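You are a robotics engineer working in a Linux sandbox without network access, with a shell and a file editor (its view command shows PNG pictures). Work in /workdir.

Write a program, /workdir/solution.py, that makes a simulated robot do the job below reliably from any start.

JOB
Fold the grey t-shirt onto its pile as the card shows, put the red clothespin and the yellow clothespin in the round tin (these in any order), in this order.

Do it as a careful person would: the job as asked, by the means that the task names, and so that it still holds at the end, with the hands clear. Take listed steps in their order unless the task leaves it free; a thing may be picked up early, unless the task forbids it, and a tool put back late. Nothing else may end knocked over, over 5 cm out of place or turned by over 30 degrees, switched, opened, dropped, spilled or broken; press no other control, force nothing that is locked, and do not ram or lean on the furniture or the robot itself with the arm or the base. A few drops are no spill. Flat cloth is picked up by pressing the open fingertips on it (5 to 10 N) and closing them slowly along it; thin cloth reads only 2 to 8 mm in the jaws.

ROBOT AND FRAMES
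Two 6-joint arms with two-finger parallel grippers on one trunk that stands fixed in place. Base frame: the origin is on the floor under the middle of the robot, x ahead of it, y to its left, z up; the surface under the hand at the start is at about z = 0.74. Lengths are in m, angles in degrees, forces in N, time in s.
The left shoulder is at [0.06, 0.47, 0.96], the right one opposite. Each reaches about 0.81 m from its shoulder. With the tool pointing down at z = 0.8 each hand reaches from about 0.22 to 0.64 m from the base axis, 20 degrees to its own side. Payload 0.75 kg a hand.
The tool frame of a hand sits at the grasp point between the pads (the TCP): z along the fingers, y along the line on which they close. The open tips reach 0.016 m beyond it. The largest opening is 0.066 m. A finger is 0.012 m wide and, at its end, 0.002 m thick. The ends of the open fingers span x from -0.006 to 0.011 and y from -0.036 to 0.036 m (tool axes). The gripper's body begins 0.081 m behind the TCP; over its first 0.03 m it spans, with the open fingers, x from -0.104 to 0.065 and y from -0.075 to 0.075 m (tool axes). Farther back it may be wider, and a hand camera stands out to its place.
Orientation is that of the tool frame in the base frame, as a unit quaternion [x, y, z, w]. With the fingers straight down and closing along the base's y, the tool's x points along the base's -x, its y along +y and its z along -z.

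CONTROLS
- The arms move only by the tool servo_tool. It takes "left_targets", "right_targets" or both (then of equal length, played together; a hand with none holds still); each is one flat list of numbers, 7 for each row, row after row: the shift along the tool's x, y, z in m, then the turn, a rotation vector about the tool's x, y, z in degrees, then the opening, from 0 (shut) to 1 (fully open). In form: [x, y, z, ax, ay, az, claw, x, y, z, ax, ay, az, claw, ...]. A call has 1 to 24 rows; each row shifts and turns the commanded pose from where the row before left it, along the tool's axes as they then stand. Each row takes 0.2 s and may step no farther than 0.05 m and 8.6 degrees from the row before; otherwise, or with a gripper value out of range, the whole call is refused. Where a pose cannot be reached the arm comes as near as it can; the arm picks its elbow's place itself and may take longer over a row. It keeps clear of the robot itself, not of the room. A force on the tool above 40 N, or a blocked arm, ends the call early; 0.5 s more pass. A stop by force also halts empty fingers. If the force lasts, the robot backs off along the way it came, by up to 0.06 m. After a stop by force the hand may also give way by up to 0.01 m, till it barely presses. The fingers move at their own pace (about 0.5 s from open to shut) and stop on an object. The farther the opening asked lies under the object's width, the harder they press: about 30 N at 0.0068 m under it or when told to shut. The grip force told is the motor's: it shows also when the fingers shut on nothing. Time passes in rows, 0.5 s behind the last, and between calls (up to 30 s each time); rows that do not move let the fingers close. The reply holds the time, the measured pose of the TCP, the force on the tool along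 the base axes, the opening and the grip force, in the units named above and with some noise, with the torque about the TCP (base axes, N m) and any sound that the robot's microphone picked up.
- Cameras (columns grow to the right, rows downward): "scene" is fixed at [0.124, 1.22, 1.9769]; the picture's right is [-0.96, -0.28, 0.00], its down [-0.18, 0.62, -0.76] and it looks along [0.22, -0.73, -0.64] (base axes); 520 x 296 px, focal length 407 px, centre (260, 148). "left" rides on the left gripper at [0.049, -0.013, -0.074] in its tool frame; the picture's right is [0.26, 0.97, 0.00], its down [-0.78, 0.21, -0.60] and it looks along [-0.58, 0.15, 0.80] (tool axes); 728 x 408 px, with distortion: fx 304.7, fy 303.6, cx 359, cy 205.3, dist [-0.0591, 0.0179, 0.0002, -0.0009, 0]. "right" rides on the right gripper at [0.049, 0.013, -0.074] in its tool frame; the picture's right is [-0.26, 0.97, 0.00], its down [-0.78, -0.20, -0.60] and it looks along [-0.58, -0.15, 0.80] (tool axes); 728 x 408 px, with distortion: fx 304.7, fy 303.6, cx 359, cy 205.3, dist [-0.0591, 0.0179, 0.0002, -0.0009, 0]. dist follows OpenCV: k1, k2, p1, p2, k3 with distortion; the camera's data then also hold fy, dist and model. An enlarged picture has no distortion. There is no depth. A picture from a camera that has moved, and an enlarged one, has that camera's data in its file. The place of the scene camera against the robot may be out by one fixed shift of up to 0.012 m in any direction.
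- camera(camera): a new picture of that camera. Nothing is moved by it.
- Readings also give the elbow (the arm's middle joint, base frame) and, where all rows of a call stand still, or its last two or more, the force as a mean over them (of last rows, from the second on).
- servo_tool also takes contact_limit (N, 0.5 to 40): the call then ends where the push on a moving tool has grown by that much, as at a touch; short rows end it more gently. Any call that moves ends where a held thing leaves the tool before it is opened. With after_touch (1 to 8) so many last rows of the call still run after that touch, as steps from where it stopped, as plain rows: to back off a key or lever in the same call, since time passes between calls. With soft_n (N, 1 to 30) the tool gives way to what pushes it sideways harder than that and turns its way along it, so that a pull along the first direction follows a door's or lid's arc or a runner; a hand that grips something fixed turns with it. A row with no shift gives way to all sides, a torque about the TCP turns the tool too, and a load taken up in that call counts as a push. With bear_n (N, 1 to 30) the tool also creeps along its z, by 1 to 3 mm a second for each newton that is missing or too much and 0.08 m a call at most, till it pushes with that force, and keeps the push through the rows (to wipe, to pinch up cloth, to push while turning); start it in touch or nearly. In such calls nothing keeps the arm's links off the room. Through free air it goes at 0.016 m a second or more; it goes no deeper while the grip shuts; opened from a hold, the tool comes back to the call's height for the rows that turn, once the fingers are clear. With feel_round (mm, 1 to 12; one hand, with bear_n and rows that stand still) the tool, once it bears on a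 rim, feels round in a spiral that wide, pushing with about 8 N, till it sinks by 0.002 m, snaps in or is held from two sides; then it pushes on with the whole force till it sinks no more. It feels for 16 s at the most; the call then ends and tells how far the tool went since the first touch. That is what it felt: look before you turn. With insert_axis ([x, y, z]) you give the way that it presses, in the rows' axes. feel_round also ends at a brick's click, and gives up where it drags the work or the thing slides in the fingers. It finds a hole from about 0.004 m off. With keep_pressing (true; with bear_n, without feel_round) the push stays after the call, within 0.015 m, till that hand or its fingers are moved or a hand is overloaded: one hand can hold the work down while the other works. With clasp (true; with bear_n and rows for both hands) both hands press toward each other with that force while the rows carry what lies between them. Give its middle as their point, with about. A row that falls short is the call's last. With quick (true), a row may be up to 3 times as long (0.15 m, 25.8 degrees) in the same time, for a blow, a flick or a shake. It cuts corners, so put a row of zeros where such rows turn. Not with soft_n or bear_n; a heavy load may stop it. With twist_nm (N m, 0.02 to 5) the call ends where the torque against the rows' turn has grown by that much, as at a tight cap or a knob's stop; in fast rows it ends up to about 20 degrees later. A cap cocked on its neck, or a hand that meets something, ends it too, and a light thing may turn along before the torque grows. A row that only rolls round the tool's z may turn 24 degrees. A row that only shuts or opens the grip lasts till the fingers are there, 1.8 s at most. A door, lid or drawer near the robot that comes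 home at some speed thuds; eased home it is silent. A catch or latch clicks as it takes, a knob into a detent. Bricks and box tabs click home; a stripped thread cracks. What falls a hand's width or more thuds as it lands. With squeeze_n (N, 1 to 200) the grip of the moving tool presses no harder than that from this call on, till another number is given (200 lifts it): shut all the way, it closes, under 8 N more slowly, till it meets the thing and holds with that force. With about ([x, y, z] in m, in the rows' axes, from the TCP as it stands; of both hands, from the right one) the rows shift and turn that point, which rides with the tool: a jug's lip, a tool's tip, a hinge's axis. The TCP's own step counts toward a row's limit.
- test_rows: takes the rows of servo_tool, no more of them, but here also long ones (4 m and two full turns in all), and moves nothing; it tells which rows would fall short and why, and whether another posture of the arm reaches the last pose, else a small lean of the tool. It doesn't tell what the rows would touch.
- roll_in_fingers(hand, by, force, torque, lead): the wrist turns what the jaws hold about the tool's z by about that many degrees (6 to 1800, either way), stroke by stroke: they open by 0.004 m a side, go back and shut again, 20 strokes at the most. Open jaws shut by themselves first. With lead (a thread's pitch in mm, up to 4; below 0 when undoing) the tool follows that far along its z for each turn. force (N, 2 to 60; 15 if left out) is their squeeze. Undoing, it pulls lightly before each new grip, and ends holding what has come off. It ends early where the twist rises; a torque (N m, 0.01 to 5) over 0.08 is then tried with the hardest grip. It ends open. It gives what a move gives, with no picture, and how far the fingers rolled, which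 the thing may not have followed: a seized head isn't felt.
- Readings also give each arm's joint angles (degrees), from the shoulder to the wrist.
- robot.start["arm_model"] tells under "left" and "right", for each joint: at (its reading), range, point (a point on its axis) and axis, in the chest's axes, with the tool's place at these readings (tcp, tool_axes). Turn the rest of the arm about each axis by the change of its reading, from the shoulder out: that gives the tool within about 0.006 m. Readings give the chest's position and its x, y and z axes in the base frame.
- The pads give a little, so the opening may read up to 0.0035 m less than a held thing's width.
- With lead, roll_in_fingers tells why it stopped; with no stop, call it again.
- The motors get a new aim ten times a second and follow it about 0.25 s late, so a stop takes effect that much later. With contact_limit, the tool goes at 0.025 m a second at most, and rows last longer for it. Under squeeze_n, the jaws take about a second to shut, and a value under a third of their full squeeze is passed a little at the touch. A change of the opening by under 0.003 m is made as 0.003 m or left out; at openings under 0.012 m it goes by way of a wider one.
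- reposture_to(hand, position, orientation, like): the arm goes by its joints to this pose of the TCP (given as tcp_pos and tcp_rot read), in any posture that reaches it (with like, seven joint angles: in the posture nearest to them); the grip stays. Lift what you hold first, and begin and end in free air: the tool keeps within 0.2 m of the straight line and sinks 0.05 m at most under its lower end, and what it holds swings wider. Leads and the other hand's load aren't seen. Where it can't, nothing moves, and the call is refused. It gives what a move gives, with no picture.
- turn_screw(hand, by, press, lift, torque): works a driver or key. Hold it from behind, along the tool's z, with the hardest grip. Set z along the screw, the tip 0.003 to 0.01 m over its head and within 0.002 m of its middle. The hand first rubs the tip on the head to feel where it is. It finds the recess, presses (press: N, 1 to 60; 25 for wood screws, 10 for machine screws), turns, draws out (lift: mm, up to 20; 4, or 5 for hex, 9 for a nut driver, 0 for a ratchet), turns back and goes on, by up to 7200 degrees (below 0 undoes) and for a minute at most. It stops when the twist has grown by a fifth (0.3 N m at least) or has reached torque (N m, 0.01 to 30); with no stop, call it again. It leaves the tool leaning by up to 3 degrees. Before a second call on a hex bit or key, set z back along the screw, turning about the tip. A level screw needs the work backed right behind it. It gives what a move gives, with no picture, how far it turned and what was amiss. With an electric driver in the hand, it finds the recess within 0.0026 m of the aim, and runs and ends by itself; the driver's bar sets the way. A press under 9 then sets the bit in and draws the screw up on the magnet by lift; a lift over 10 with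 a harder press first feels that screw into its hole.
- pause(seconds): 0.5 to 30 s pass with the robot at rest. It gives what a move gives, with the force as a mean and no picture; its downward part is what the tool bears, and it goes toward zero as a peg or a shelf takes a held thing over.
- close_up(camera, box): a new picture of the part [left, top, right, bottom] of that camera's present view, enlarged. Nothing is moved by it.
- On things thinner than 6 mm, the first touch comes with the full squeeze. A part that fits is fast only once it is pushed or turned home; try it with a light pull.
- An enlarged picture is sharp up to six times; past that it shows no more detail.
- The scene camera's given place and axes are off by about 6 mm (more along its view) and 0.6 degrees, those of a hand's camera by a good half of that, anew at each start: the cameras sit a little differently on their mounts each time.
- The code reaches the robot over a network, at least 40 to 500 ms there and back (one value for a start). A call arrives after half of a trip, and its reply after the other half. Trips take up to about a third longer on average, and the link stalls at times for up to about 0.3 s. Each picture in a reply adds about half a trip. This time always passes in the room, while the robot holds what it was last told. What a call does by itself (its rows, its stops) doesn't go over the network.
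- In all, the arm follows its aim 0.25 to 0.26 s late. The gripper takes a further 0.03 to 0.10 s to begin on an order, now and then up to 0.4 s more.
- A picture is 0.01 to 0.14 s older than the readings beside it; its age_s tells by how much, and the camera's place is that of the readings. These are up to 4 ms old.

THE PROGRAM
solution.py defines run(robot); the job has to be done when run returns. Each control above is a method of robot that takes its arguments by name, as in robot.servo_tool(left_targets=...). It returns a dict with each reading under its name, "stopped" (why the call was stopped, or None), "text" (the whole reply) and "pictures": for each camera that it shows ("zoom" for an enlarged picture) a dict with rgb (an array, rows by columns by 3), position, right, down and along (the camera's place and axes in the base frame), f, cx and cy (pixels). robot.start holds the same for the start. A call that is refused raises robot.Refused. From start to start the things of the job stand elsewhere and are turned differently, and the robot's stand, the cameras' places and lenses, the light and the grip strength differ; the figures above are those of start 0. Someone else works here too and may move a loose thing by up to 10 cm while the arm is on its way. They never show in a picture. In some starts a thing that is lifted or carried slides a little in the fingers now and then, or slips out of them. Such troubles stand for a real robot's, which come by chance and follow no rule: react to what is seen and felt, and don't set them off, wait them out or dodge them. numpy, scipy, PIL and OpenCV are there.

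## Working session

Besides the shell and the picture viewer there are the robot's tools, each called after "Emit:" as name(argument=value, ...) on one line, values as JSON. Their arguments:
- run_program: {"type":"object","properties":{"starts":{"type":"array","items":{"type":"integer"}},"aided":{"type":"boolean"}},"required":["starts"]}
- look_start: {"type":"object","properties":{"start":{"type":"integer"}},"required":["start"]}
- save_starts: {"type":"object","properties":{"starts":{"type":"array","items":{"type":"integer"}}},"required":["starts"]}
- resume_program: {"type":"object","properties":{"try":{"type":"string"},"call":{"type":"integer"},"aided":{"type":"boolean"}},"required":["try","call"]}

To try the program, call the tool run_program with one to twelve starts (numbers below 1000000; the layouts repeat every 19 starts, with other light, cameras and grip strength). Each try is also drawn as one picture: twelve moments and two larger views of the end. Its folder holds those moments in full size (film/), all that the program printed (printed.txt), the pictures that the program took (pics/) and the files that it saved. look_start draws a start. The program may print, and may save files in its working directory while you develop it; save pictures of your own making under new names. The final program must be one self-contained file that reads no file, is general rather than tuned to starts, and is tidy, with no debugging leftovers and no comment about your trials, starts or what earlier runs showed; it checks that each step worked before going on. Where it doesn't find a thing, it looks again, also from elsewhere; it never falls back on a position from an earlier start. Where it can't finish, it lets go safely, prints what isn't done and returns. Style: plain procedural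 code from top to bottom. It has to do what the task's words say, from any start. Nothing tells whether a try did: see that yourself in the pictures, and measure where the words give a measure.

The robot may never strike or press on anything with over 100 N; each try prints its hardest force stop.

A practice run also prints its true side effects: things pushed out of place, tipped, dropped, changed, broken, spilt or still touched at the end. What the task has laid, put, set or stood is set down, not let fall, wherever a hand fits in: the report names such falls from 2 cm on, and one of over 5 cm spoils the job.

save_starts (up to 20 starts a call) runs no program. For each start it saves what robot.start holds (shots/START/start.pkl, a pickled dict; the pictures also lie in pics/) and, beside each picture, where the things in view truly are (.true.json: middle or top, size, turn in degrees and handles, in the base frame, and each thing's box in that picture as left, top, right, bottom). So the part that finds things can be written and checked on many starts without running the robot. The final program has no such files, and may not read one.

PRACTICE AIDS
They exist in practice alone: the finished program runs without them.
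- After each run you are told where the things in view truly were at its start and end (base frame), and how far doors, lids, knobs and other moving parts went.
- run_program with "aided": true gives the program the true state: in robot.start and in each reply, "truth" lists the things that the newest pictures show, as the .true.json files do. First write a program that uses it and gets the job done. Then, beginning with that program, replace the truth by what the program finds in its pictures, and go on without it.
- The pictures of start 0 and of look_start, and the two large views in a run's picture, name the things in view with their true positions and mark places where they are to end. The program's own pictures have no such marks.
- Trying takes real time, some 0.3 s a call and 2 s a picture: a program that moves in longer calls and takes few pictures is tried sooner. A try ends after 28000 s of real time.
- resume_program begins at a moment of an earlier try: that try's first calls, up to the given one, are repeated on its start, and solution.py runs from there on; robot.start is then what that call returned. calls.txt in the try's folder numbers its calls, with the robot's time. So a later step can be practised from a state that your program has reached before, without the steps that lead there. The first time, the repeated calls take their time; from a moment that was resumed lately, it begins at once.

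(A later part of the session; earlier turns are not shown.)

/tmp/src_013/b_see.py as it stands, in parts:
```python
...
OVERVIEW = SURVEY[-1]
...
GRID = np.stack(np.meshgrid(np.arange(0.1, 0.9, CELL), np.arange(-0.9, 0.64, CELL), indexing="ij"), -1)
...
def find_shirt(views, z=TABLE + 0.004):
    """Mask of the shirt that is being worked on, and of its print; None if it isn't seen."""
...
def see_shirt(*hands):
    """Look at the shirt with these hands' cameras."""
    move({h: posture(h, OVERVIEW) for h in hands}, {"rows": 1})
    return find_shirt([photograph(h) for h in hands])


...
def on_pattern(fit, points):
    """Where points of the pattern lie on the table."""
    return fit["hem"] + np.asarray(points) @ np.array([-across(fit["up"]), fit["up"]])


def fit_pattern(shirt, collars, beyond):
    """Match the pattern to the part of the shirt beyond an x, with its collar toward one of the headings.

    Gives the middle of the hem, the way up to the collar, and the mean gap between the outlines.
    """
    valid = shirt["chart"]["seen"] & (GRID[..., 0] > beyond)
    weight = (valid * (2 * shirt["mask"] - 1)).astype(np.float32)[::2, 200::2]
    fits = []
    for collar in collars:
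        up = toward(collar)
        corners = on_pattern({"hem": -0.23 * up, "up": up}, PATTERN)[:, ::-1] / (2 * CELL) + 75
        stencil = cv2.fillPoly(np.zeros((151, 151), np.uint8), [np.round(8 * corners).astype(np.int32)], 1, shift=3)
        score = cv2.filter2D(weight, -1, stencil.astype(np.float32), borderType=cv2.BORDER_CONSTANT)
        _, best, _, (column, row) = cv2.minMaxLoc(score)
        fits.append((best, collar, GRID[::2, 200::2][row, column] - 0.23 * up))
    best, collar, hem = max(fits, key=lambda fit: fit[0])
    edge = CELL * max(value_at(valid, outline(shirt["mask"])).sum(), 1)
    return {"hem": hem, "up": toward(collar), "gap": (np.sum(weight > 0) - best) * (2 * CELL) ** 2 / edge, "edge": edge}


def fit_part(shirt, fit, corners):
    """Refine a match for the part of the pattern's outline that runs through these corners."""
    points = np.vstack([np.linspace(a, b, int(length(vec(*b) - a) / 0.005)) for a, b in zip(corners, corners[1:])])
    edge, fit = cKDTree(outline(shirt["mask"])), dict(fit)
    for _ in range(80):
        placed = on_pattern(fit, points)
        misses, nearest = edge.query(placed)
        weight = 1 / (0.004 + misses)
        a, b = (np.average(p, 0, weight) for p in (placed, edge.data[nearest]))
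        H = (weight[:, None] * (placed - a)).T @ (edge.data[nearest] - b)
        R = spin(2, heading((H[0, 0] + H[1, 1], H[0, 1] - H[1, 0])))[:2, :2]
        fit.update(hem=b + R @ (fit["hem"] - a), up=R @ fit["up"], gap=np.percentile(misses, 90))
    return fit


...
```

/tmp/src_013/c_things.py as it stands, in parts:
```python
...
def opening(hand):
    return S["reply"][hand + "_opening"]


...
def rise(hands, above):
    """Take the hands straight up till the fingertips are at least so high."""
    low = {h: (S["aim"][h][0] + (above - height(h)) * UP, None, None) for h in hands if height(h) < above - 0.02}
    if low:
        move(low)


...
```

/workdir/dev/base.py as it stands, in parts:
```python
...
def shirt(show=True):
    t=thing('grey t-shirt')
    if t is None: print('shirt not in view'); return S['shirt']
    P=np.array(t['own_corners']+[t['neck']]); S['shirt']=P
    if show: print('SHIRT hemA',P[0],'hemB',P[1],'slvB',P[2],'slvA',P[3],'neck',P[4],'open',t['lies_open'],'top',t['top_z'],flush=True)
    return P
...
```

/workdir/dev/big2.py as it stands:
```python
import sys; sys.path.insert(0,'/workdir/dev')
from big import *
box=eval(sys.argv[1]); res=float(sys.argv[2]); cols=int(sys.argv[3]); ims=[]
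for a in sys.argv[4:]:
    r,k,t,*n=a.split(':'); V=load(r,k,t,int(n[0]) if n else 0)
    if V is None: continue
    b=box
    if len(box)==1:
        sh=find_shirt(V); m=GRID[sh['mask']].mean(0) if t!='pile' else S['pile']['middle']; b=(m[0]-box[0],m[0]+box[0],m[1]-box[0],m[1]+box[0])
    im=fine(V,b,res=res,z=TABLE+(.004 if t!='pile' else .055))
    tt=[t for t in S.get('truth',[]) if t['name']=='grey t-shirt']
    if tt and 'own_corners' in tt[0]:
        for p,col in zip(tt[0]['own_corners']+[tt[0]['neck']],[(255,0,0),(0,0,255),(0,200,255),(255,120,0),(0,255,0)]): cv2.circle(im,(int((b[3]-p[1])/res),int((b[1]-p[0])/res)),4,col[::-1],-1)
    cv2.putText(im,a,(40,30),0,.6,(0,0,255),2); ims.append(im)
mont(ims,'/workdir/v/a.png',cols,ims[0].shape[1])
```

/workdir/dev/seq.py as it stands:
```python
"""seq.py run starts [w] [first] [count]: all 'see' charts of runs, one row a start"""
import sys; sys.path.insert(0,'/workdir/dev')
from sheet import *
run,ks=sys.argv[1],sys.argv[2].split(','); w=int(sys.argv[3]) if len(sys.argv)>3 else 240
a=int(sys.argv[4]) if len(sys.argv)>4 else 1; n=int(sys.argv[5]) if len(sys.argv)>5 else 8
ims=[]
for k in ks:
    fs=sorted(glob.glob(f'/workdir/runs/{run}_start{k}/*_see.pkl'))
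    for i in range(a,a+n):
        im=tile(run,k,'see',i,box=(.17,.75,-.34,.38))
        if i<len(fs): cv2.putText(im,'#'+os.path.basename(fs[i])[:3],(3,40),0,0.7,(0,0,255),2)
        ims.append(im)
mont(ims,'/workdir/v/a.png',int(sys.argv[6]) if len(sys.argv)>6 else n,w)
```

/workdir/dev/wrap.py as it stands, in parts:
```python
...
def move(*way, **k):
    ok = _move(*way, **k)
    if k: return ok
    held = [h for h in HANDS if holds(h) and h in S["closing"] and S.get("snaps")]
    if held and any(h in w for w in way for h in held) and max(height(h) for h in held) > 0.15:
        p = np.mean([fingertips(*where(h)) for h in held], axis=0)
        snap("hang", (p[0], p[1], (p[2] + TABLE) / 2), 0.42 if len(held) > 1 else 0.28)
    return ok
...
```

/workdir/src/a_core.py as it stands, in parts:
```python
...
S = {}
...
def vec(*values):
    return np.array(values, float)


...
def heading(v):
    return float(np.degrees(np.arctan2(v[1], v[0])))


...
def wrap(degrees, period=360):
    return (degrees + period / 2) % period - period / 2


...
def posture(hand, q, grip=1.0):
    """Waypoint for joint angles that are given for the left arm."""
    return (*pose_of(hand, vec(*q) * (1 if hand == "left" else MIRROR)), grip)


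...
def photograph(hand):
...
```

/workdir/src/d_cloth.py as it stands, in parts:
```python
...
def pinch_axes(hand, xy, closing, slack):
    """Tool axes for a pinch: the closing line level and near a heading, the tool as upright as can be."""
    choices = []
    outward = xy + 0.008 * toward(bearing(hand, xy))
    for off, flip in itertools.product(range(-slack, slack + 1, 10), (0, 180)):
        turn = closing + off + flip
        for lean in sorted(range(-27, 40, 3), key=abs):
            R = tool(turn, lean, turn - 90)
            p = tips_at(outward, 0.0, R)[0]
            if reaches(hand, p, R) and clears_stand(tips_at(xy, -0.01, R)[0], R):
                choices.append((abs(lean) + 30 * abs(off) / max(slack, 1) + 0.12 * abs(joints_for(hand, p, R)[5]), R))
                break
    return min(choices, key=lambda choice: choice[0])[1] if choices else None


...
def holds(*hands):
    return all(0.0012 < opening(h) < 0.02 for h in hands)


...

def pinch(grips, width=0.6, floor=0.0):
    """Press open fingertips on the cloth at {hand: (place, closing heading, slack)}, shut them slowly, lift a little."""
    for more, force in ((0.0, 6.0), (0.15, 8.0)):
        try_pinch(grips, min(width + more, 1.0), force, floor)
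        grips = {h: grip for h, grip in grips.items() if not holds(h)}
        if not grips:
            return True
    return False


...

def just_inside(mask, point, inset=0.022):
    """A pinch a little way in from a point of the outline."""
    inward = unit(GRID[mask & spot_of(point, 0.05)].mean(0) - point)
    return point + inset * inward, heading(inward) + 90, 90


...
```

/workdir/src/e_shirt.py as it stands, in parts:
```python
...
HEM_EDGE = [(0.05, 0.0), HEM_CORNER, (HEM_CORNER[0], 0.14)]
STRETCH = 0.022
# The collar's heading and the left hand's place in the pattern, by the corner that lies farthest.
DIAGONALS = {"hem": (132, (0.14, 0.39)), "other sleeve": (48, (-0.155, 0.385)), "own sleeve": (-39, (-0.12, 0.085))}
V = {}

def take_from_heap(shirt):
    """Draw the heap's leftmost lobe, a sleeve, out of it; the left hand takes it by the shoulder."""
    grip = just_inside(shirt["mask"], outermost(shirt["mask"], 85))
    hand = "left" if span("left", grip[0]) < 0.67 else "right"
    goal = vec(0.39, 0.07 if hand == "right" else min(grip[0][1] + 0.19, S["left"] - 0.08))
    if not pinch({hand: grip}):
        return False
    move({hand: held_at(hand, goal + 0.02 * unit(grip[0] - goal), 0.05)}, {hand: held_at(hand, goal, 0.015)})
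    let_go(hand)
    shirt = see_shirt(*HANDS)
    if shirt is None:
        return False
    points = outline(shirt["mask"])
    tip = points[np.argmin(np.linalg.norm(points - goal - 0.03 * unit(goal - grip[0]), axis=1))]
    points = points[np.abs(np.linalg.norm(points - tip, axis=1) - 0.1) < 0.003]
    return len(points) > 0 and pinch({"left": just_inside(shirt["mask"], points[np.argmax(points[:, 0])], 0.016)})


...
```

```bash
cd /workdir && cat dev/x_stereo.py dev/st1.py dev/fake.py dev/fake2.py dev/fk3.py
```

```text
import os, pickle
def zoom_view(hand, xy, z, more, swing):
    azimuth = bearing(hand, xy)
    def pose(lean):
        R = tipped(tool(azimuth + 90, lean, azimuth), swing, azimuth + 90)
        return at(xy, z) - R @ (0.65 * vec(-0.225, 0.103 * SIDE[hand], 0.969) + vec(0.049, -0.013 * SIDE[hand], -0.074)), R
    lean = next((l for l in range(-16, 60, 2) if reaches(hand, *pose(l))), 60) + more
    move({hand: (*pose(lean), 1.0)}, {"rows": 2})
    u = 364 + 19 * SIDE[hand]
    picture = call("close_up", camera=hand, box=[u - 150, 0, u + 150, 168])["pictures"]["zoom"]
    return {"hand": hand, "picture": picture, "joints": read_joints(hand, S["reply"]), "lean": lean, "other": where(other(hand))}
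def run(robot):
    begin(robot); survey()
    out = {}
    for name, xy, z in (("pile", S["pile"]["middle"], 0.79), ("heap", GRID[S["heap"]].mean(0), 0.76)):
        stand_back("left")
        out[name] = [zoom_view("right", xy, z, *a) for a in ((0, -10), (0, 10), (16, 0))]
        print(name, xy, [v["lean"] for v in out[name]], {k: np.round(v, 3) for k, v in out[name][0]["picture"].items() if k not in ("rgb", "model", "camera") and not isinstance(v, str)})
    pickle.dump((out, {k: v for k, v in S.items() if k not in ("robot", "reply")}), open("stereo.pkl", "wb"))
import sys,pickle,time; sys.path.insert(0,'/workdir/dev')
from big import *
def laid(view,points,shift=(0,0)):
    px,_=pixels_of(view,points)
    return cv2.remap(view['grain'],px+np.float32(shift),None,cv2.INTER_LINEAR)
def relief(views,middle,way,z0,res=0.0015,half=0.16):
    steps=np.arange(-half,half,res)
    xy=middle+steps[::-1,None,None]*way+steps[None,::-1,None]*across(way)
    level=lambda z: np.dstack([xy,np.full(xy.shape[:2],z)])
    for v in views:
        v['picture'].setdefault('dist',[0]*5); v['picture'].setdefault('fy',v['picture']['f'])
        g=np.log(v['picture']['rgb'].astype(np.float32).mean(2)+5)
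        g=cv2.GaussianBlur(g,(0,0),1.0)-cv2.GaussianBlur(g,(0,0),4.0)
        v['grain']=g/np.sqrt(cv2.GaussianBlur(g*g,(0,0),3.0)+1e-5)
    zs=np.arange(TABLE-.01,TABLE+.125,0.003)
    pix=[[pixels_of(v,level(z))[0] for z in zs] for v in views]
    def stack(i,shift=(0,0),every=1): return np.array([cv2.remap(views[i]['grain'],p[::every,::every]+np.float32(shift),None,cv2.INTER_LINEAR) for p in pix[i]])
    def blur(a,s): return np.array([cv2.GaussianBlur(x,(0,0),s) for x in a])
    st=[stack(0)]; small=[stack(0,every=2)]
    for i in range(1,len(views)):
        best=(0,0)
        for stepsize in (3,1):
            cand=[(best[0]+a*stepsize,best[1]+b*stepsize) for a in (-2,-1,0,1,2) for b in (-2,-1,0,1,2)]
            sc=[blur(sum(small)*stack(i,c,2),3).max(0)[20:-20,20:-20].mean()-2e-4*np.hypot(*c) for c in cand]
            best=cand[int(np.argmax(sc))]
        print('shift',best,round(max(sc),3)); st.append(stack(i,best)); small.append(stack(i,best,2))
    score=sum(a*b for a,b in itertools.combinations(st,2))/3
    score=blur(score,3.0)
    H=zs[score.argmax(0)]; H=cv2.medianBlur(H.astype(np.float32),5)
    rgb=cv2.remap(views[0]['picture']['rgb'],pixels_of(views[0],np.dstack([xy,H]))[0],None,cv2.INTER_LINEAR)
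    return H,score.max(0),rgb
if __name__=='__main__':
    ims=[]
    for k,name in ((2,'pile'),(2,'heap'),(7,'heap'),(15,'heap')):
        out,st=pickle.load(open(f'/workdir/runs/015_start{k}/stereo.pkl','rb')); S.clear(); S.update(st)
        m=S['pile']['middle'] if name=='pile' else GRID[S['heap']].mean(0)
        t=time.time(); H,c,rgb=relief(out[name],m,S['pile']['collar'],.78); print(time.time()-t, np.percentile(H[60:-60,60:-60],(5,50,99)))
        ims+=[rgb[...,::-1].copy(),cv2.applyColorMap(np.clip((H-.73)/.12*255,0,255).astype(np.uint8),cv2.COLORMAP_TURBO),cv2.cvtColor(np.clip(c*255,0,255).astype(np.uint8),cv2.COLOR_GRAY2BGR)]
    mont(ims,'/workdir/v/a.png',6,320)
"""dry run of solution.py with a kinematic stand-in robot (catches crashes and refused rows)"""
import sys,os,pickle,json,numpy as np
sys.path.insert(0,'/workdir'); sys.path.insert(0,'/workdir/dev')
from scipy.spatial.transform import Rotation as Rot
import solution as sol
class Fake:
    class Refused(Exception): pass
    def __init__(s,k):
        s.start=pickle.load(open(f'/workdir/shots/{k%19}/start.pkl','rb')); s.start['truth']=json.load(open(f'/workdir/shots/{k%19}/pics/000_scene.true.json'))['things']
        s.pose={h:[np.array(s.start[h+'_tcp_pos']),Rot.from_quat(s.start[h+'_tcp_rot']).as_matrix()] for h in ('left','right')}; s.t=0; s.op={'left':.066,'right':.066}; s.trace=[]
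    def rep(s):
        r=dict(s.start); r['t']=round(s.t,1); r['pictures']=dict(r['pictures'],zoom=r['pictures']['scene']); r['stopped']=None; r['text']=''
        for h,(p,R) in s.pose.items():
            r[h+'_tcp_pos']=list(p); r[h+'_tcp_rot']=list(Rot.from_matrix(R).as_quat()); r[h+'_opening']=max(0.003,s.op[h])
            q=sol.joints_for(h,p,R)
            if q is not None: r[h+'_joint angles']=list(np.insert(q*(sol.MIRROR if h=='left' else 1),2,0))
        return r
    def servo_tool(s,**k):
        tr={}
        for h in s.pose:
            if h+'_targets' in k:
                rows=np.array(k[h+'_targets']).reshape(-1,7); assert 1<=len(rows)<=24; m=3 if k.get('quick') else 1; bad=0; tr[h]=[]
                for r in rows:
                    assert np.linalg.norm(r[:3])<=0.05*m and (np.linalg.norm(r[3:6])<=8.6*m or np.linalg.norm(r[3:5])<1e-6) and 0<=r[6]<=1,r
                    p,R=s.pose[h]; s.pose[h]=[p+R@r[:3],R@Rot.from_rotvec(r[3:6],degrees=True).as_matrix()]; s.op[h]=r[6]*0.066
                    q=sol.joints_for(h,*s.pose[h]); tr[h].append((*s.pose[h],q))
                    if q is None or q[1]>70 or q[4]>126 or abs(q[5])>175: bad+=1; last=s.pose[h][0],q
                if bad: print('!!! unreachable rows',h,bad,last)
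        for i in range(len(rows)):
            P={h:(tr[h][i] if h in tr else (*s.pose[h],sol.joints_for(h,*s.pose[h]))) for h in s.pose}
            s.trace.append(P)
        s.t+=0.2*len(rows)+0.8; return s.rep()
    def __getattr__(s,n): return lambda **k: s.rep()
def report(f):
    def pts(h,P): 
        e,w,p,R=sol.chain(h,P[h][2]); return np.array([p,p-0.1*R[:,2],w,(w+e)/2,e])
    d=[np.linalg.norm(pts('left',P)[:,None]-pts('right',P),axis=2).min() for P in f.trace if P['left'][2] is not None and P['right'][2] is not None]
    jump=max(np.abs(a[h][2]-b[h][2]).max() for a,b in zip(f.trace,f.trace[1:]) for h in a if a[h][2] is not None and b[h][2] is not None)
    print('sim time',f.t,'rows',len(f.trace),'least gap',round(min(d),3),'at row',np.argmin(d),'largest joint step',round(jump,1))
if __name__=='__main__':
    k=int(sys.argv[1]); d=f'/tmp/fake_start{k}'; os.makedirs(d,exist_ok=True); os.chdir(d)
    if os.path.exists('notes.txt'): os.remove('notes.txt')
    sol.calibrate=lambda v:0
    f=Fake(k); sol.run(f); report(f)
"""dry run with real survey data and scripted perception"""
import sys; sys.path.insert(0,'/workdir/dev')
from fake import *
import glob
k=int(sys.argv[1]); d=f'/tmp/fake_start{k}'; os.makedirs(d,exist_ok=True); os.chdir(d)
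if os.path.exists('notes.txt'): os.remove('notes.txt')
V,E=pickle.load(open(glob.glob(f'/workdir/runs/00[56]_start{k%19}/027_survey.pkl')[0],'rb'))
S=sol.S
for x in V: x.setdefault('other',(np.array([0,0,5.]),np.eye(3)))
def survey():
    for q in sol.SURVEY: sol.views_from(q)
    S['errors']=E; sol.map_table(V); S['things']={n:sol.find_thing(V[4:],n) for n in sol.SIZE}; S['heap']=sol.find_shirt(V[-2:])['mask']
    S['errors']={h:np.zeros(12) for h in E}; return []
sol.survey=survey
sol.find_thing0=sol.find_thing
def ft(views,n): return sol.find_thing0(views,n) if len(views)>4 else S['things'][n]
sol.find_thing=ft
sol.opening=lambda h:0.01
sol.keep=lambda *a:None
exec(open(sys.argv[2]).read())
f=Fake(k); sol.run(f); report(f); print(open('notes.txt').read() if len(sys.argv)>3 else ''.join(l for l in open('notes.txt') if not l.startswith('#') or 'Trace' in l))
step=[0]
def shirt_of(mask,pr=False):
    return {'mask':mask,'print':mask if pr else mask&False,'chart':{'seen':np.ones_like(mask)}}
def pat(collar,hem,x0): return sol.patch(sol.on_pattern({'hem':np.array(hem),'up':sol.toward(collar)},sol.PATTERN))&(sol.GRID[...,0]>x0)
def see_shirt(*hands):
    sol.move({h: sol.posture(h, sol.OVERVIEW) for h in hands}, {"rows": 1})
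    e,m=S['spot']; xc=e+.092; P=lambda *p:sol.patch(np.array(p))
    if sys._getframe(1).f_code.co_name=='take_from_heap': return shirt_of(P((.38,.09),(.5,-.2),(.55,0)))
    seq=[lambda:shirt_of(S['heap']),lambda:shirt_of(P((.4,-.01),(.5,.3),(.35,.3))),
         lambda:shirt_of(pat(130,(e+.14,m-.23),e),True),
         lambda:shirt_of(pat(97,(e+.15,m-.21),e),True),lambda:shirt_of(pat(90,(xc,m-.226),xc-.104)),
         lambda:shirt_of(pat(90,(xc,m-.226),xc-.104)&(sol.GRID[...,0]<xc+.104)),
         lambda:shirt_of(P((xc-.1,m-.22),(xc+.1,m-.22),(xc+.1,m+.03),(xc-.1,m+.03)))]
    step[0]+=1; return seq[step[0]-1]()
sol.see_shirt=see_shirt
sol.snap=lambda *a:None
sol.opening=lambda h:min(f.op[h],0.066) if f.op[h]>0 else 0.008
sol.is_in_tin=lambda p:True
```

```bash
cd /workdir && python dev/big2.py "(0.17,)" 0.0009 4 014:0:pile:0 014:6:pile:0 014:7:pile:0 014:15:pile:0 014:0:pile:1 014:6:pile:1 014:7:pile:1 014:15:pile:1
```

```text
(no output)
```

View /workdir/v/a.png

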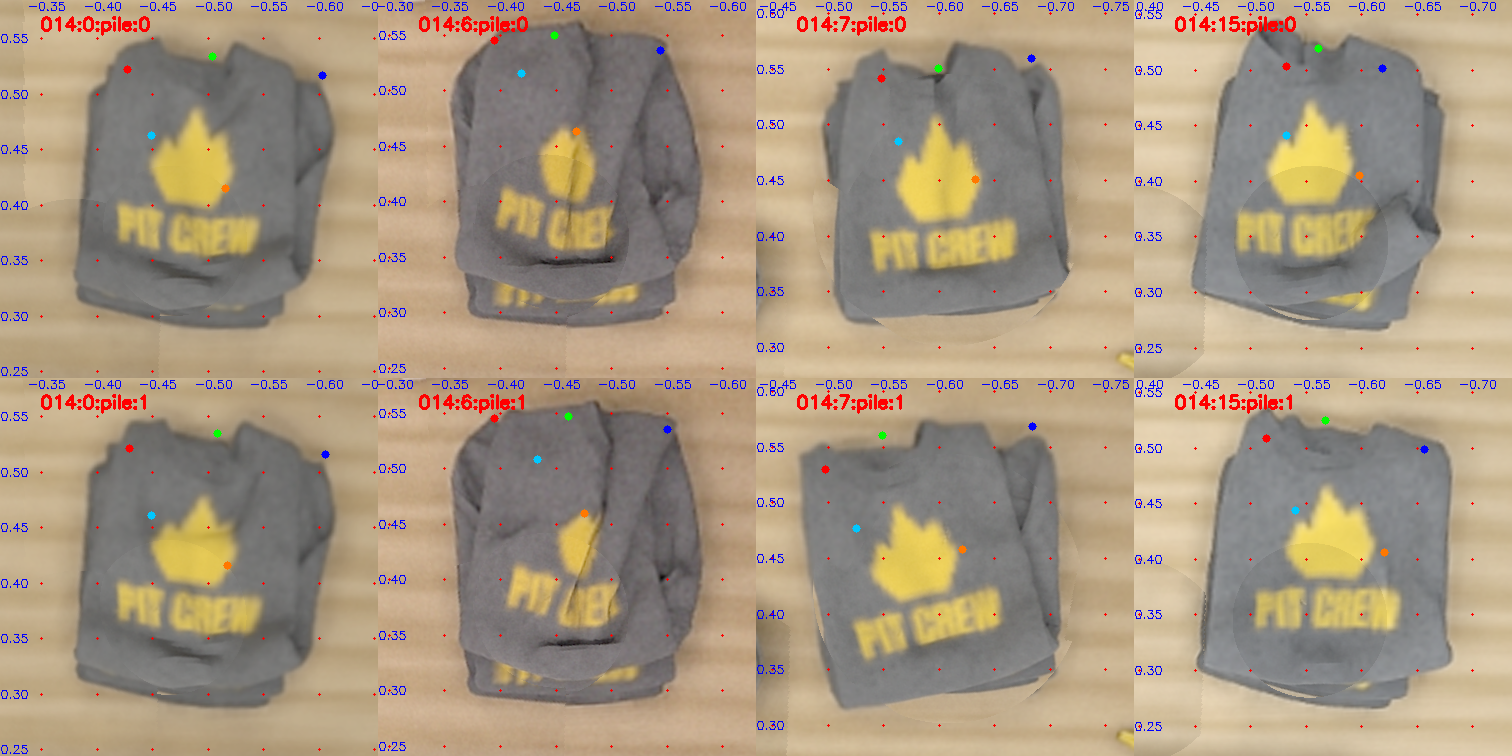

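```bash
cd /workdir && mkdir -p old && cp -r src old/src014 && python - <<'EOF'
import re
def sub(path, old, new):
    s=open(path).read(); assert s.count(old)==1,(path,old,s.count(old)); open(path,'w').write(s.replace(old,new))
b='src/b_see.py'; d='src/d_cloth.py'; e='src/e_shirt.py'
sub(b,'''    move({h: posture(h, OVERVIEW) for h in hands}, {"rows": 1})
    return find_shirt([photograph(h) for h in hands])
''','''    for _ in range(3):
        if move({h: posture(h, OVERVIEW) for h in hands}, {"rows": 1}):
            break
        rise(hands, 0.25)
    return find_shirt([photograph(h) for h in hands])
''')
sub(b,'''(GRID[..., 0] > beyond)
''','''(GRID[..., 0] > beyond) & (GRID[..., 1] < S["left"] - 0.01)
''')
sub(b,'''        placed = on_pattern(fit, points)
        misses, nearest''','''        placed = on_pattern(fit, points)
        placed = placed[placed[:, 1] < max(S["left"] - 0.012, np.percentile(placed[:, 1], 20))]
        misses, nearest''')
sub(d,'''    for off, flip in itertools.product(range(-slack, slack + 1, 10), (0, 180)):
        turn''','''    for off, flip in itertools.product(sorted(range(-90, 91, 10), key=abs), (0, 180)):
        if choices and abs(off) > slack:
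            break
        turn''')
sub(d,'''def pinch(grips, width=0.6, floor=0.0):
    """Press open fingertips on the cloth at {hand: (place, closing heading, slack)}, shut them slowly, lift a little."""
''','''def pinch(grips, width=0.6, floor=0.0, thickness=0.0):
    """Press open fingertips on the cloth at {hand: (place, closing heading, slack)}, shut them slowly, lift a little."""
''')
sub(d,'''if not holds(h)}
        if not grips:
            return True
    return False
''','''if not holds(h) or opening(h) < thickness}
        if not grips:
            return True
    return False
''')
sub(d,'''def just_inside(mask, point, inset=0.022):''','''def just_inside(mask, point, inset=0.022, slack=90):''')
sub(d,'''heading(inward) + 90, 90''','''heading(inward) + 90, slack''')
sub(e,'''    goal = vec(0.39, 0.07 if hand == "right" else min(grip[0][1] + 0.19, S["left"] - 0.08))
''','''    goal = vec(0.375, 0.1 if hand == "right" else min(grip[0][1] + 0.19, S["left"] - 0.08))
''')
sub(e,'''axis=1) - 0.1) < 0.003]
    return len(points) > 0 and pinch({"left": just_inside(shirt["mask"], points[np.argmax(points[:, 0])], 0.016)})
''','''axis=1) - 0.095) < 0.003]
    if len(points) == 0 or not pinch({"left": just_inside(shirt["mask"], points[np.argmax(points[:, 0])], 0.016, 20)}):
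        return False
    S["closing"]["left"] += wrap(HANGING_EDGE - S["closing"]["left"], 180)
    return True
''')
sub(e,'''STRETCH = 0.022
''','''STRETCH = 0.022
# With the pinched edge at this heading, the collar's band falls open as the shirt hangs.
HANGING_EDGE = -41
''')
EOF
cat dev/sheet.py; for k in 1 2 3 12; do echo == $k; grep -E "pinch|far_corner|lay |fit " runs/014_start$k/notes.txt | cut -c1-230 | head -14; done
```

```text
"""sheet.py run tags starts : charts of kept views"""
exec(open('/workdir/dev/ld.py').read())
def load(run,k,tag,n=0):
    fs=sorted(glob.glob(f'/workdir/runs/{run}_start{k}/*_{tag}.pkl'))
    if len(fs)<=n: return None
    V,s=pickle.load(open(fs[n],'rb')); S.clear(); S.update(s)
    for v in V: v.setdefault('other',(vec(0,0,5),np.eye(3)))
    return V
def tile(run,k,tag,n=0,box=(.14,.74,-.36,.40),gain=1.6):
    V=load(run,k,tag,n)
    if V is None: return np.zeros((int((box[1]-box[0])/CELL),int((box[3]-box[2])/CELL),3),np.uint8)
    sh=find_shirt(V); c=merged([chart(v,TABLE+.004) for v in V]); im=np.ascontiguousarray(255*(c['rgb']/255)**(1/gain)*c['seen'][...,None])
    if sh: draw(im,outline(sh['mask']),(0,255,255))
    t=[t for t in S.get('truth',[]) if t['name']=='grey t-shirt']
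    if t and 'own_corners' in t[0]:
        for p,col in zip(t[0]['own_corners']+[t[0]['neck']],[(255,0,0),(0,0,255),(0,200,255),(255,120,0),(0,255,0)]): dot(im,p[:2],col)
    return show(im,f'{k} {tag}',box)
if __name__=='__main__':
    run,tags,ks=sys.argv[1],sys.argv[2].split(','),sys.argv[3].split(',')
    w=int(sys.argv[4]) if len(sys.argv)>4 else 380
    mont([tile(run,k,t) for k in ks for t in tags],'/workdir/v/a.png',len(tags) if len(tags)>2 else 4,w)
== 1
#79 t=131 real=194 fit 104 [ 0.1556 -0.2712] gap 0.0497 edge 0.73 print 0.0007
#81 t=141 real=249 pinch (0.6, 6.0, 0.0) real 55 [('right', array([ 0.5038, -0.1436]), 169, 'lean', 2, 'op', 0.0034, 31.8, 'tips', array([ 0.4991, -0.1457,  0.7581]))]
#89 t=165 real=399 pinch (0.6, 6.0, 0.0) real 99 [('left', array([0.4517, 0.0097]), -10, 'lean', 9, 'op', 0.0029, 32.7, 'tips', array([0.45  , 0.0087, 0.7663]))]
#97 t=188 real=692 pinch (0.6, 6.0, 0.0) real 178 [('right', array([0.3827, 0.0255]), 168, 'lean', 2, 'op', 0.0041, 5.6, 'tips', array([0.3814, 0.024 , 0.7629]))]
#100 t=194 real=783 lay (0.43592003525721684, (0.24, 0.31), np.float64(0.019999999999999997)) True apart 0.429 [(0.0029, [1.3, -1.5, 4.2]), (0.0038, [3.7, 4.6, 1.3])]
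#103 t=201 real=870 > far_corner
#103 t=201 real=870 fit 129 [ 0.4247 -0.1507] gap 0.0061 edge 0.35 print 0.0018
#103 t=201 real=870 fit 60 [ 0.137  -0.2472] gap 0.011 edge 0.35 print 0.0018
#103 t=201 real=870 fit -48 [0.0861 0.1629] gap 0.0261 edge 0.35 print 0.0018
#103 t=201 real=870 < far_corner ('hem', np.float64(0.006434783186397492))
#105 t=215 real=999 pinch (0.6, 6.0, 0.0) real 129 [('right', array([ 0.5364, -0.0437]), 109, 'lean', 17, 'op', 0.0029, 33.0, 'tips', array([ 0.5335, -0.0443,  0.7635]))]
#108 t=222 real=1089 lay (0.394986041618301, (0.27, 0.385), np.float64(0.06)) True apart 0.382 [(0.0024, [1.4, -2.1, 5.2]), (0.0029, [3.3, 3.7, 4.3])]
#113 t=232 real=1125 fit 94 [ 0.38   -0.2454] gap 0.0313 edge 0.75 print 0.0051
#115 t=244 real=1242 pinch (0.6, 6.0, 0.0) real 117 [('left', array([0.5942, 0.1273]), 77, 'lean', 14, 'op', 0.0077, 31.0, 'tips', array([0.5914, 0.1243, 0.7675]))]
== 2
#93 t=167 real=244 fit 72 [ 0.2449 -0.5627] gap 0.0428 edge 0.75 print 0.0007
#95 t=182 real=361 pinch (0.6, 6.0, 0.0) real 117 [('right', array([ 0.5326, -0.1559]), 155, 'lean', 1, 'op', 0.0034, 23.0, 'tips', array([ 0.5289, -0.1581,  0.7613]))]
#102 t=206 real=584 pinch (0.6, 6.0, 0.0) real 135 [('left', array([0.4577, 0.0078]), 0, 'lean', 9, 'op', 0.003, 22.5, 'tips', array([0.457 , 0.0034, 0.7701]))]
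#110 t=227 real=851 pinch (0.6, 6.0, 0.0) real 111 [('right', array([0.3986, 0.006 ]), 178, 'lean', 0, 'op', 0.0034, 23.2, 'tips', array([0.3991, 0.0077, 0.7712]))]
#113 t=234 real=937 lay (0.45033793028598923, (0.24, 0.31), np.float64(0.019999999999999997)) True apart 0.440 [(0.0029, [1.9, -0.6, 3.8]), (0.0033, [1.5, 1.3, 4.0])]
#116 t=241 real=1012 > far_corner
#116 t=241 real=1012 fit 129 [ 0.4287 -0.1507] gap 0.0076 edge 0.36 print 0.0014
#116 t=241 real=1012 fit 60 [ 0.141  -0.2472] gap 0.0086 edge 0.36 print 0.0014
#116 t=241 real=1012 fit -48 [0.0901 0.1629] gap 0.0262 edge 0.36 print 0.0014
#116 t=241 real=1012 < far_corner ('hem', np.float64(0.007752150894941809))
#119 t=251 real=1115 pinch (0.6, 6.0, 0.0) real 103 [('right', array([ 0.5386, -0.0509]), 97, 'lean', 20, 'op', 0.0032, 22.8, 'tips', array([ 0.538 , -0.0525,  0.7575]))]
#122 t=260 real=1215 lay (0.4085409094393743, (0.27, 0.385), np.float64(0.06)) True apart 0.398 [(0.0025, [1.8, -1.3, 4.1]), (0.0027, [1.8, 2.0, 4.8])]
#127 t=269 real=1256 fit 90 [ 0.38  -0.234] gap 0.0261 edge 0.84 print 0.0049
#129 t=278 real=1319 pinch (0.6, 6.0, 0.0) real 62 [('left', array([0.6241, 0.1285]), 66, 'lean', 21, 'op', 0.0081, 13.5, 'tips', array([0.624 , 0.124 , 0.7691]))]
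== 3
#77 t=133 real=177 fit 104 [ 0.1596 -0.5192] gap 0.0494 edge 0.74 print 0.0007
#79 t=147 real=268 pinch (0.6, 6.0, 0.0) real 91 [('right', array([ 0.5906, -0.2227]), 160, 'lean', 1, 'op', 0.0049, 2.6, 'tips', array([ 0.5888, -0.2234,  0.7619]))]
#88 t=169 real=387 pinch (0.6, 6.0, 0.0) real 62 [('left', array([0.453 , 0.0147]), -14, 'lean', 10, 'op', 0.003, 21.6, 'tips', array([0.4501, 0.0153, 0.7565]))]
#96 t=188 real=616 pinch (0.6, 6.0, 0.0) real 114 [('right', array([0.3763, 0.0291]), 163, 'lean', 2, 'op', 0.0027, 23.5, 'tips', array([0.3766, 0.026 , 0.7638]))]
#99 t=195 real=698 lay (0.4337998473219966, (0.24, 0.31), np.float64(0.019999999999999997)) True apart 0.426 [(0.003, [2.2, -2.1, 4.5]), (0.0022, [1.8, 2.0, 4.5])]
#102 t=202 real=774 > far_corner
#102 t=202 real=774 fit 132 [ 0.4419 -0.1389] gap 0.0061 edge 0.35 print 0.0018
#102 t=202 real=774 fit 60 [ 0.145  -0.2392] gap 0.0108 edge 0.35 print 0.0018
#102 t=202 real=774 fit -48 [0.0941 0.1709] gap 0.0264 edge 0.35 print 0.0018
#102 t=202 real=774 < far_corner ('hem', np.float64(0.0066885583833001935))
#105 t=211 real=877 pinch (0.6, 6.0, 0.0) real 103 [('right', array([ 0.5444, -0.0361]), 110, 'lean', 23, 'op', 0.0032, 22.7, 'tips', array([ 0.5429, -0.0365,  0.7575]))]
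#108 t=219 real=975 lay (0.3942533716166479, (0.27, 0.385), np.float64(0.06)) True apart 0.382 [(0.003, [0.9, -2.7, 5.1]), (0.003, [1.9, 1.9, 4.4])]
#113 t=229 real=1000 fit 94 [ 0.384  -0.2214] gap 0.0223 edge 0.85 print 0.0044
#115 t=242 real=1071 pinch (0.6, 6.0, 0.0) real 70 [('left', array([0.6203, 0.1522]), 80, 'lean', 18, 'op', 0.0057, 3.6, 'tips', array([0.6199, 0.152 , 0.7698]))]
== 12
#72 t=114 real=160 fit 86 [ 0.176  -0.4574] gap 0.0468 edge 0.73 print 0.0006
#75 t=125 real=237 pinch (0.6, 6.0, 0.0) real 76 [('right', array([ 0.5488, -0.012 ]), 155, 'lean', 29, 'op', 0.0032, 32.8, 'tips', array([ 0.5461, -0.0112,  0.7576]))]
#84 t=145 real=368 pinch (0.6, 6.0, 0.0) real 50 [('left', array([0.4663, 0.0339]), -19, 'lean', 6, 'op', 0.0034, 33.1, 'tips', array([0.4631, 0.0372, 0.7551]))]
#93 t=174 real=711 pinch (0.6, 6.0, 0.0) real 223 [('right', array([0.3678, 0.0376]), -169, 'lean', 2, 'op', 0.0043, 32.8, 'tips', array([0.3672, 0.0328, 0.7636]))]
#96 t=182 real=803 lay (0.4298728930617423, (0.24, 0.31), np.float64(0.019999999999999997)) True apart 0.426 [(0.003, [1.7, -0.6, 3.5]), (0.0042, [2.5, 1.1, 3.8])]
#100 t=190 real=888 > far_corner
#100 t=190 real=888 fit 135 [ 0.4426 -0.1186] gap 0.0187 edge 0.46 print 0.0025
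#100 t=190 real=888 fit 42 [ 0.0851 -0.1459] gap 0.0064 edge 0.46 print 0.0025
#100 t=190 real=888 fit -36 [0.0539 0.1272] gap 0.0226 edge 0.46 print 0.0025
#100 t=190 real=888 < far_corner ('other sleeve', np.float64(0.007495062668425413))
#105 t=214 real=1096 pinch (0.6, 6.0, 0.0) real 193 [('left', array([ 0.5032, -0.0187]), 23, 'lean', 27, 'op', 0.0034, 33.3, 'tips', array([ 0.5003, -0.0192,  0.7566])), ('right', array([ 0.3027, -0.1965]), 168, 'lean', 2, 'op', 0
#108 t=222 real=1216 lay (0.28975010394001477, (0.27, 0.385), np.float64(0.06)) True apart 0.285 [(0.003, [2.0, -2.3, 4.1]), (0.0045, [1.6, 3.5, 3.5])]
#113 t=231 real=1260 fit 72 [ 0.1729 -0.0827] gap 0.0263 edge 0.51 print 0.0
#115 t=241 real=1330 pinch (0.6, 6.0, 0.0) real 70 [('left', array([0.5811, 0.201 ]), 108, 'lean', 1, 'op', 0.004, 32.9, 'tips', array([0.5776, 0.2019, 0.7679]))]
```

```bash
cd /workdir && python dev/seq.py 014 0,1,2,3,4,6,7,9,11,12,15,17 250 4 2 6; for k in 0 1 2 3 4 6 7 9 11 12 15 17; do echo -n "$k: "; grep -E "pinch.*'left'" runs/014_start$k/notes.txt | sed -E "s/.*'left', array\(([^)]*)\), (-?[0-9]+).*/\1 \2/" | head -3 | tr '\n' ';'; echo; done
```

```text
0: [0.5539, 0.0885] 13;[0.4635, 0.2239] 139;[0.5003, 0.2482] 4;
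1: [0.4517, 0.0097] -10;[0.5942, 0.1273] 77;[0.5609, 0.067 ] 33;
2: [0.4577, 0.0078] 0;[0.6241, 0.1285] 66;[0.5824, 0.0244] 54;
3: [0.453 , 0.0147] -14;[0.6203, 0.1522] 80;[0.5811, 0.0157] 56;
4: [0.4606, 0.0091] 4;[0.2936, 0.154 ] -1;[ 0.5544, -0.0094] 31;
6: [0.4492, 0.0142] -13;[0.5266, 0.2375] 0;[0.6313, 0.1909] 54;
7: [0.4524, 0.0212] -17;[0.5137, 0.2427] 0;[0.6209, 0.2012] 10;
9: [0.4619, 0.0332] -22;[0.489 , 0.2746] 8;[0.61  , 0.1799] 90;
11: [0.4781, 0.0331] -11;[0.62  , 0.1433] 75;[0.6175, 0.016 ] 75;
12: [0.4663, 0.0339] -19;[ 0.5032, -0.0187] 23;[0.5811, 0.201 ] 108;
15: [ 0.431 , -0.0318] 8;[0.4515, 0.1   ] -41;[0.4864, 0.2658] 11;
17: [0.4625, 0.0159] -8;[0.619 , 0.1309] 80;[0.5938, 0.0133] 53;
```

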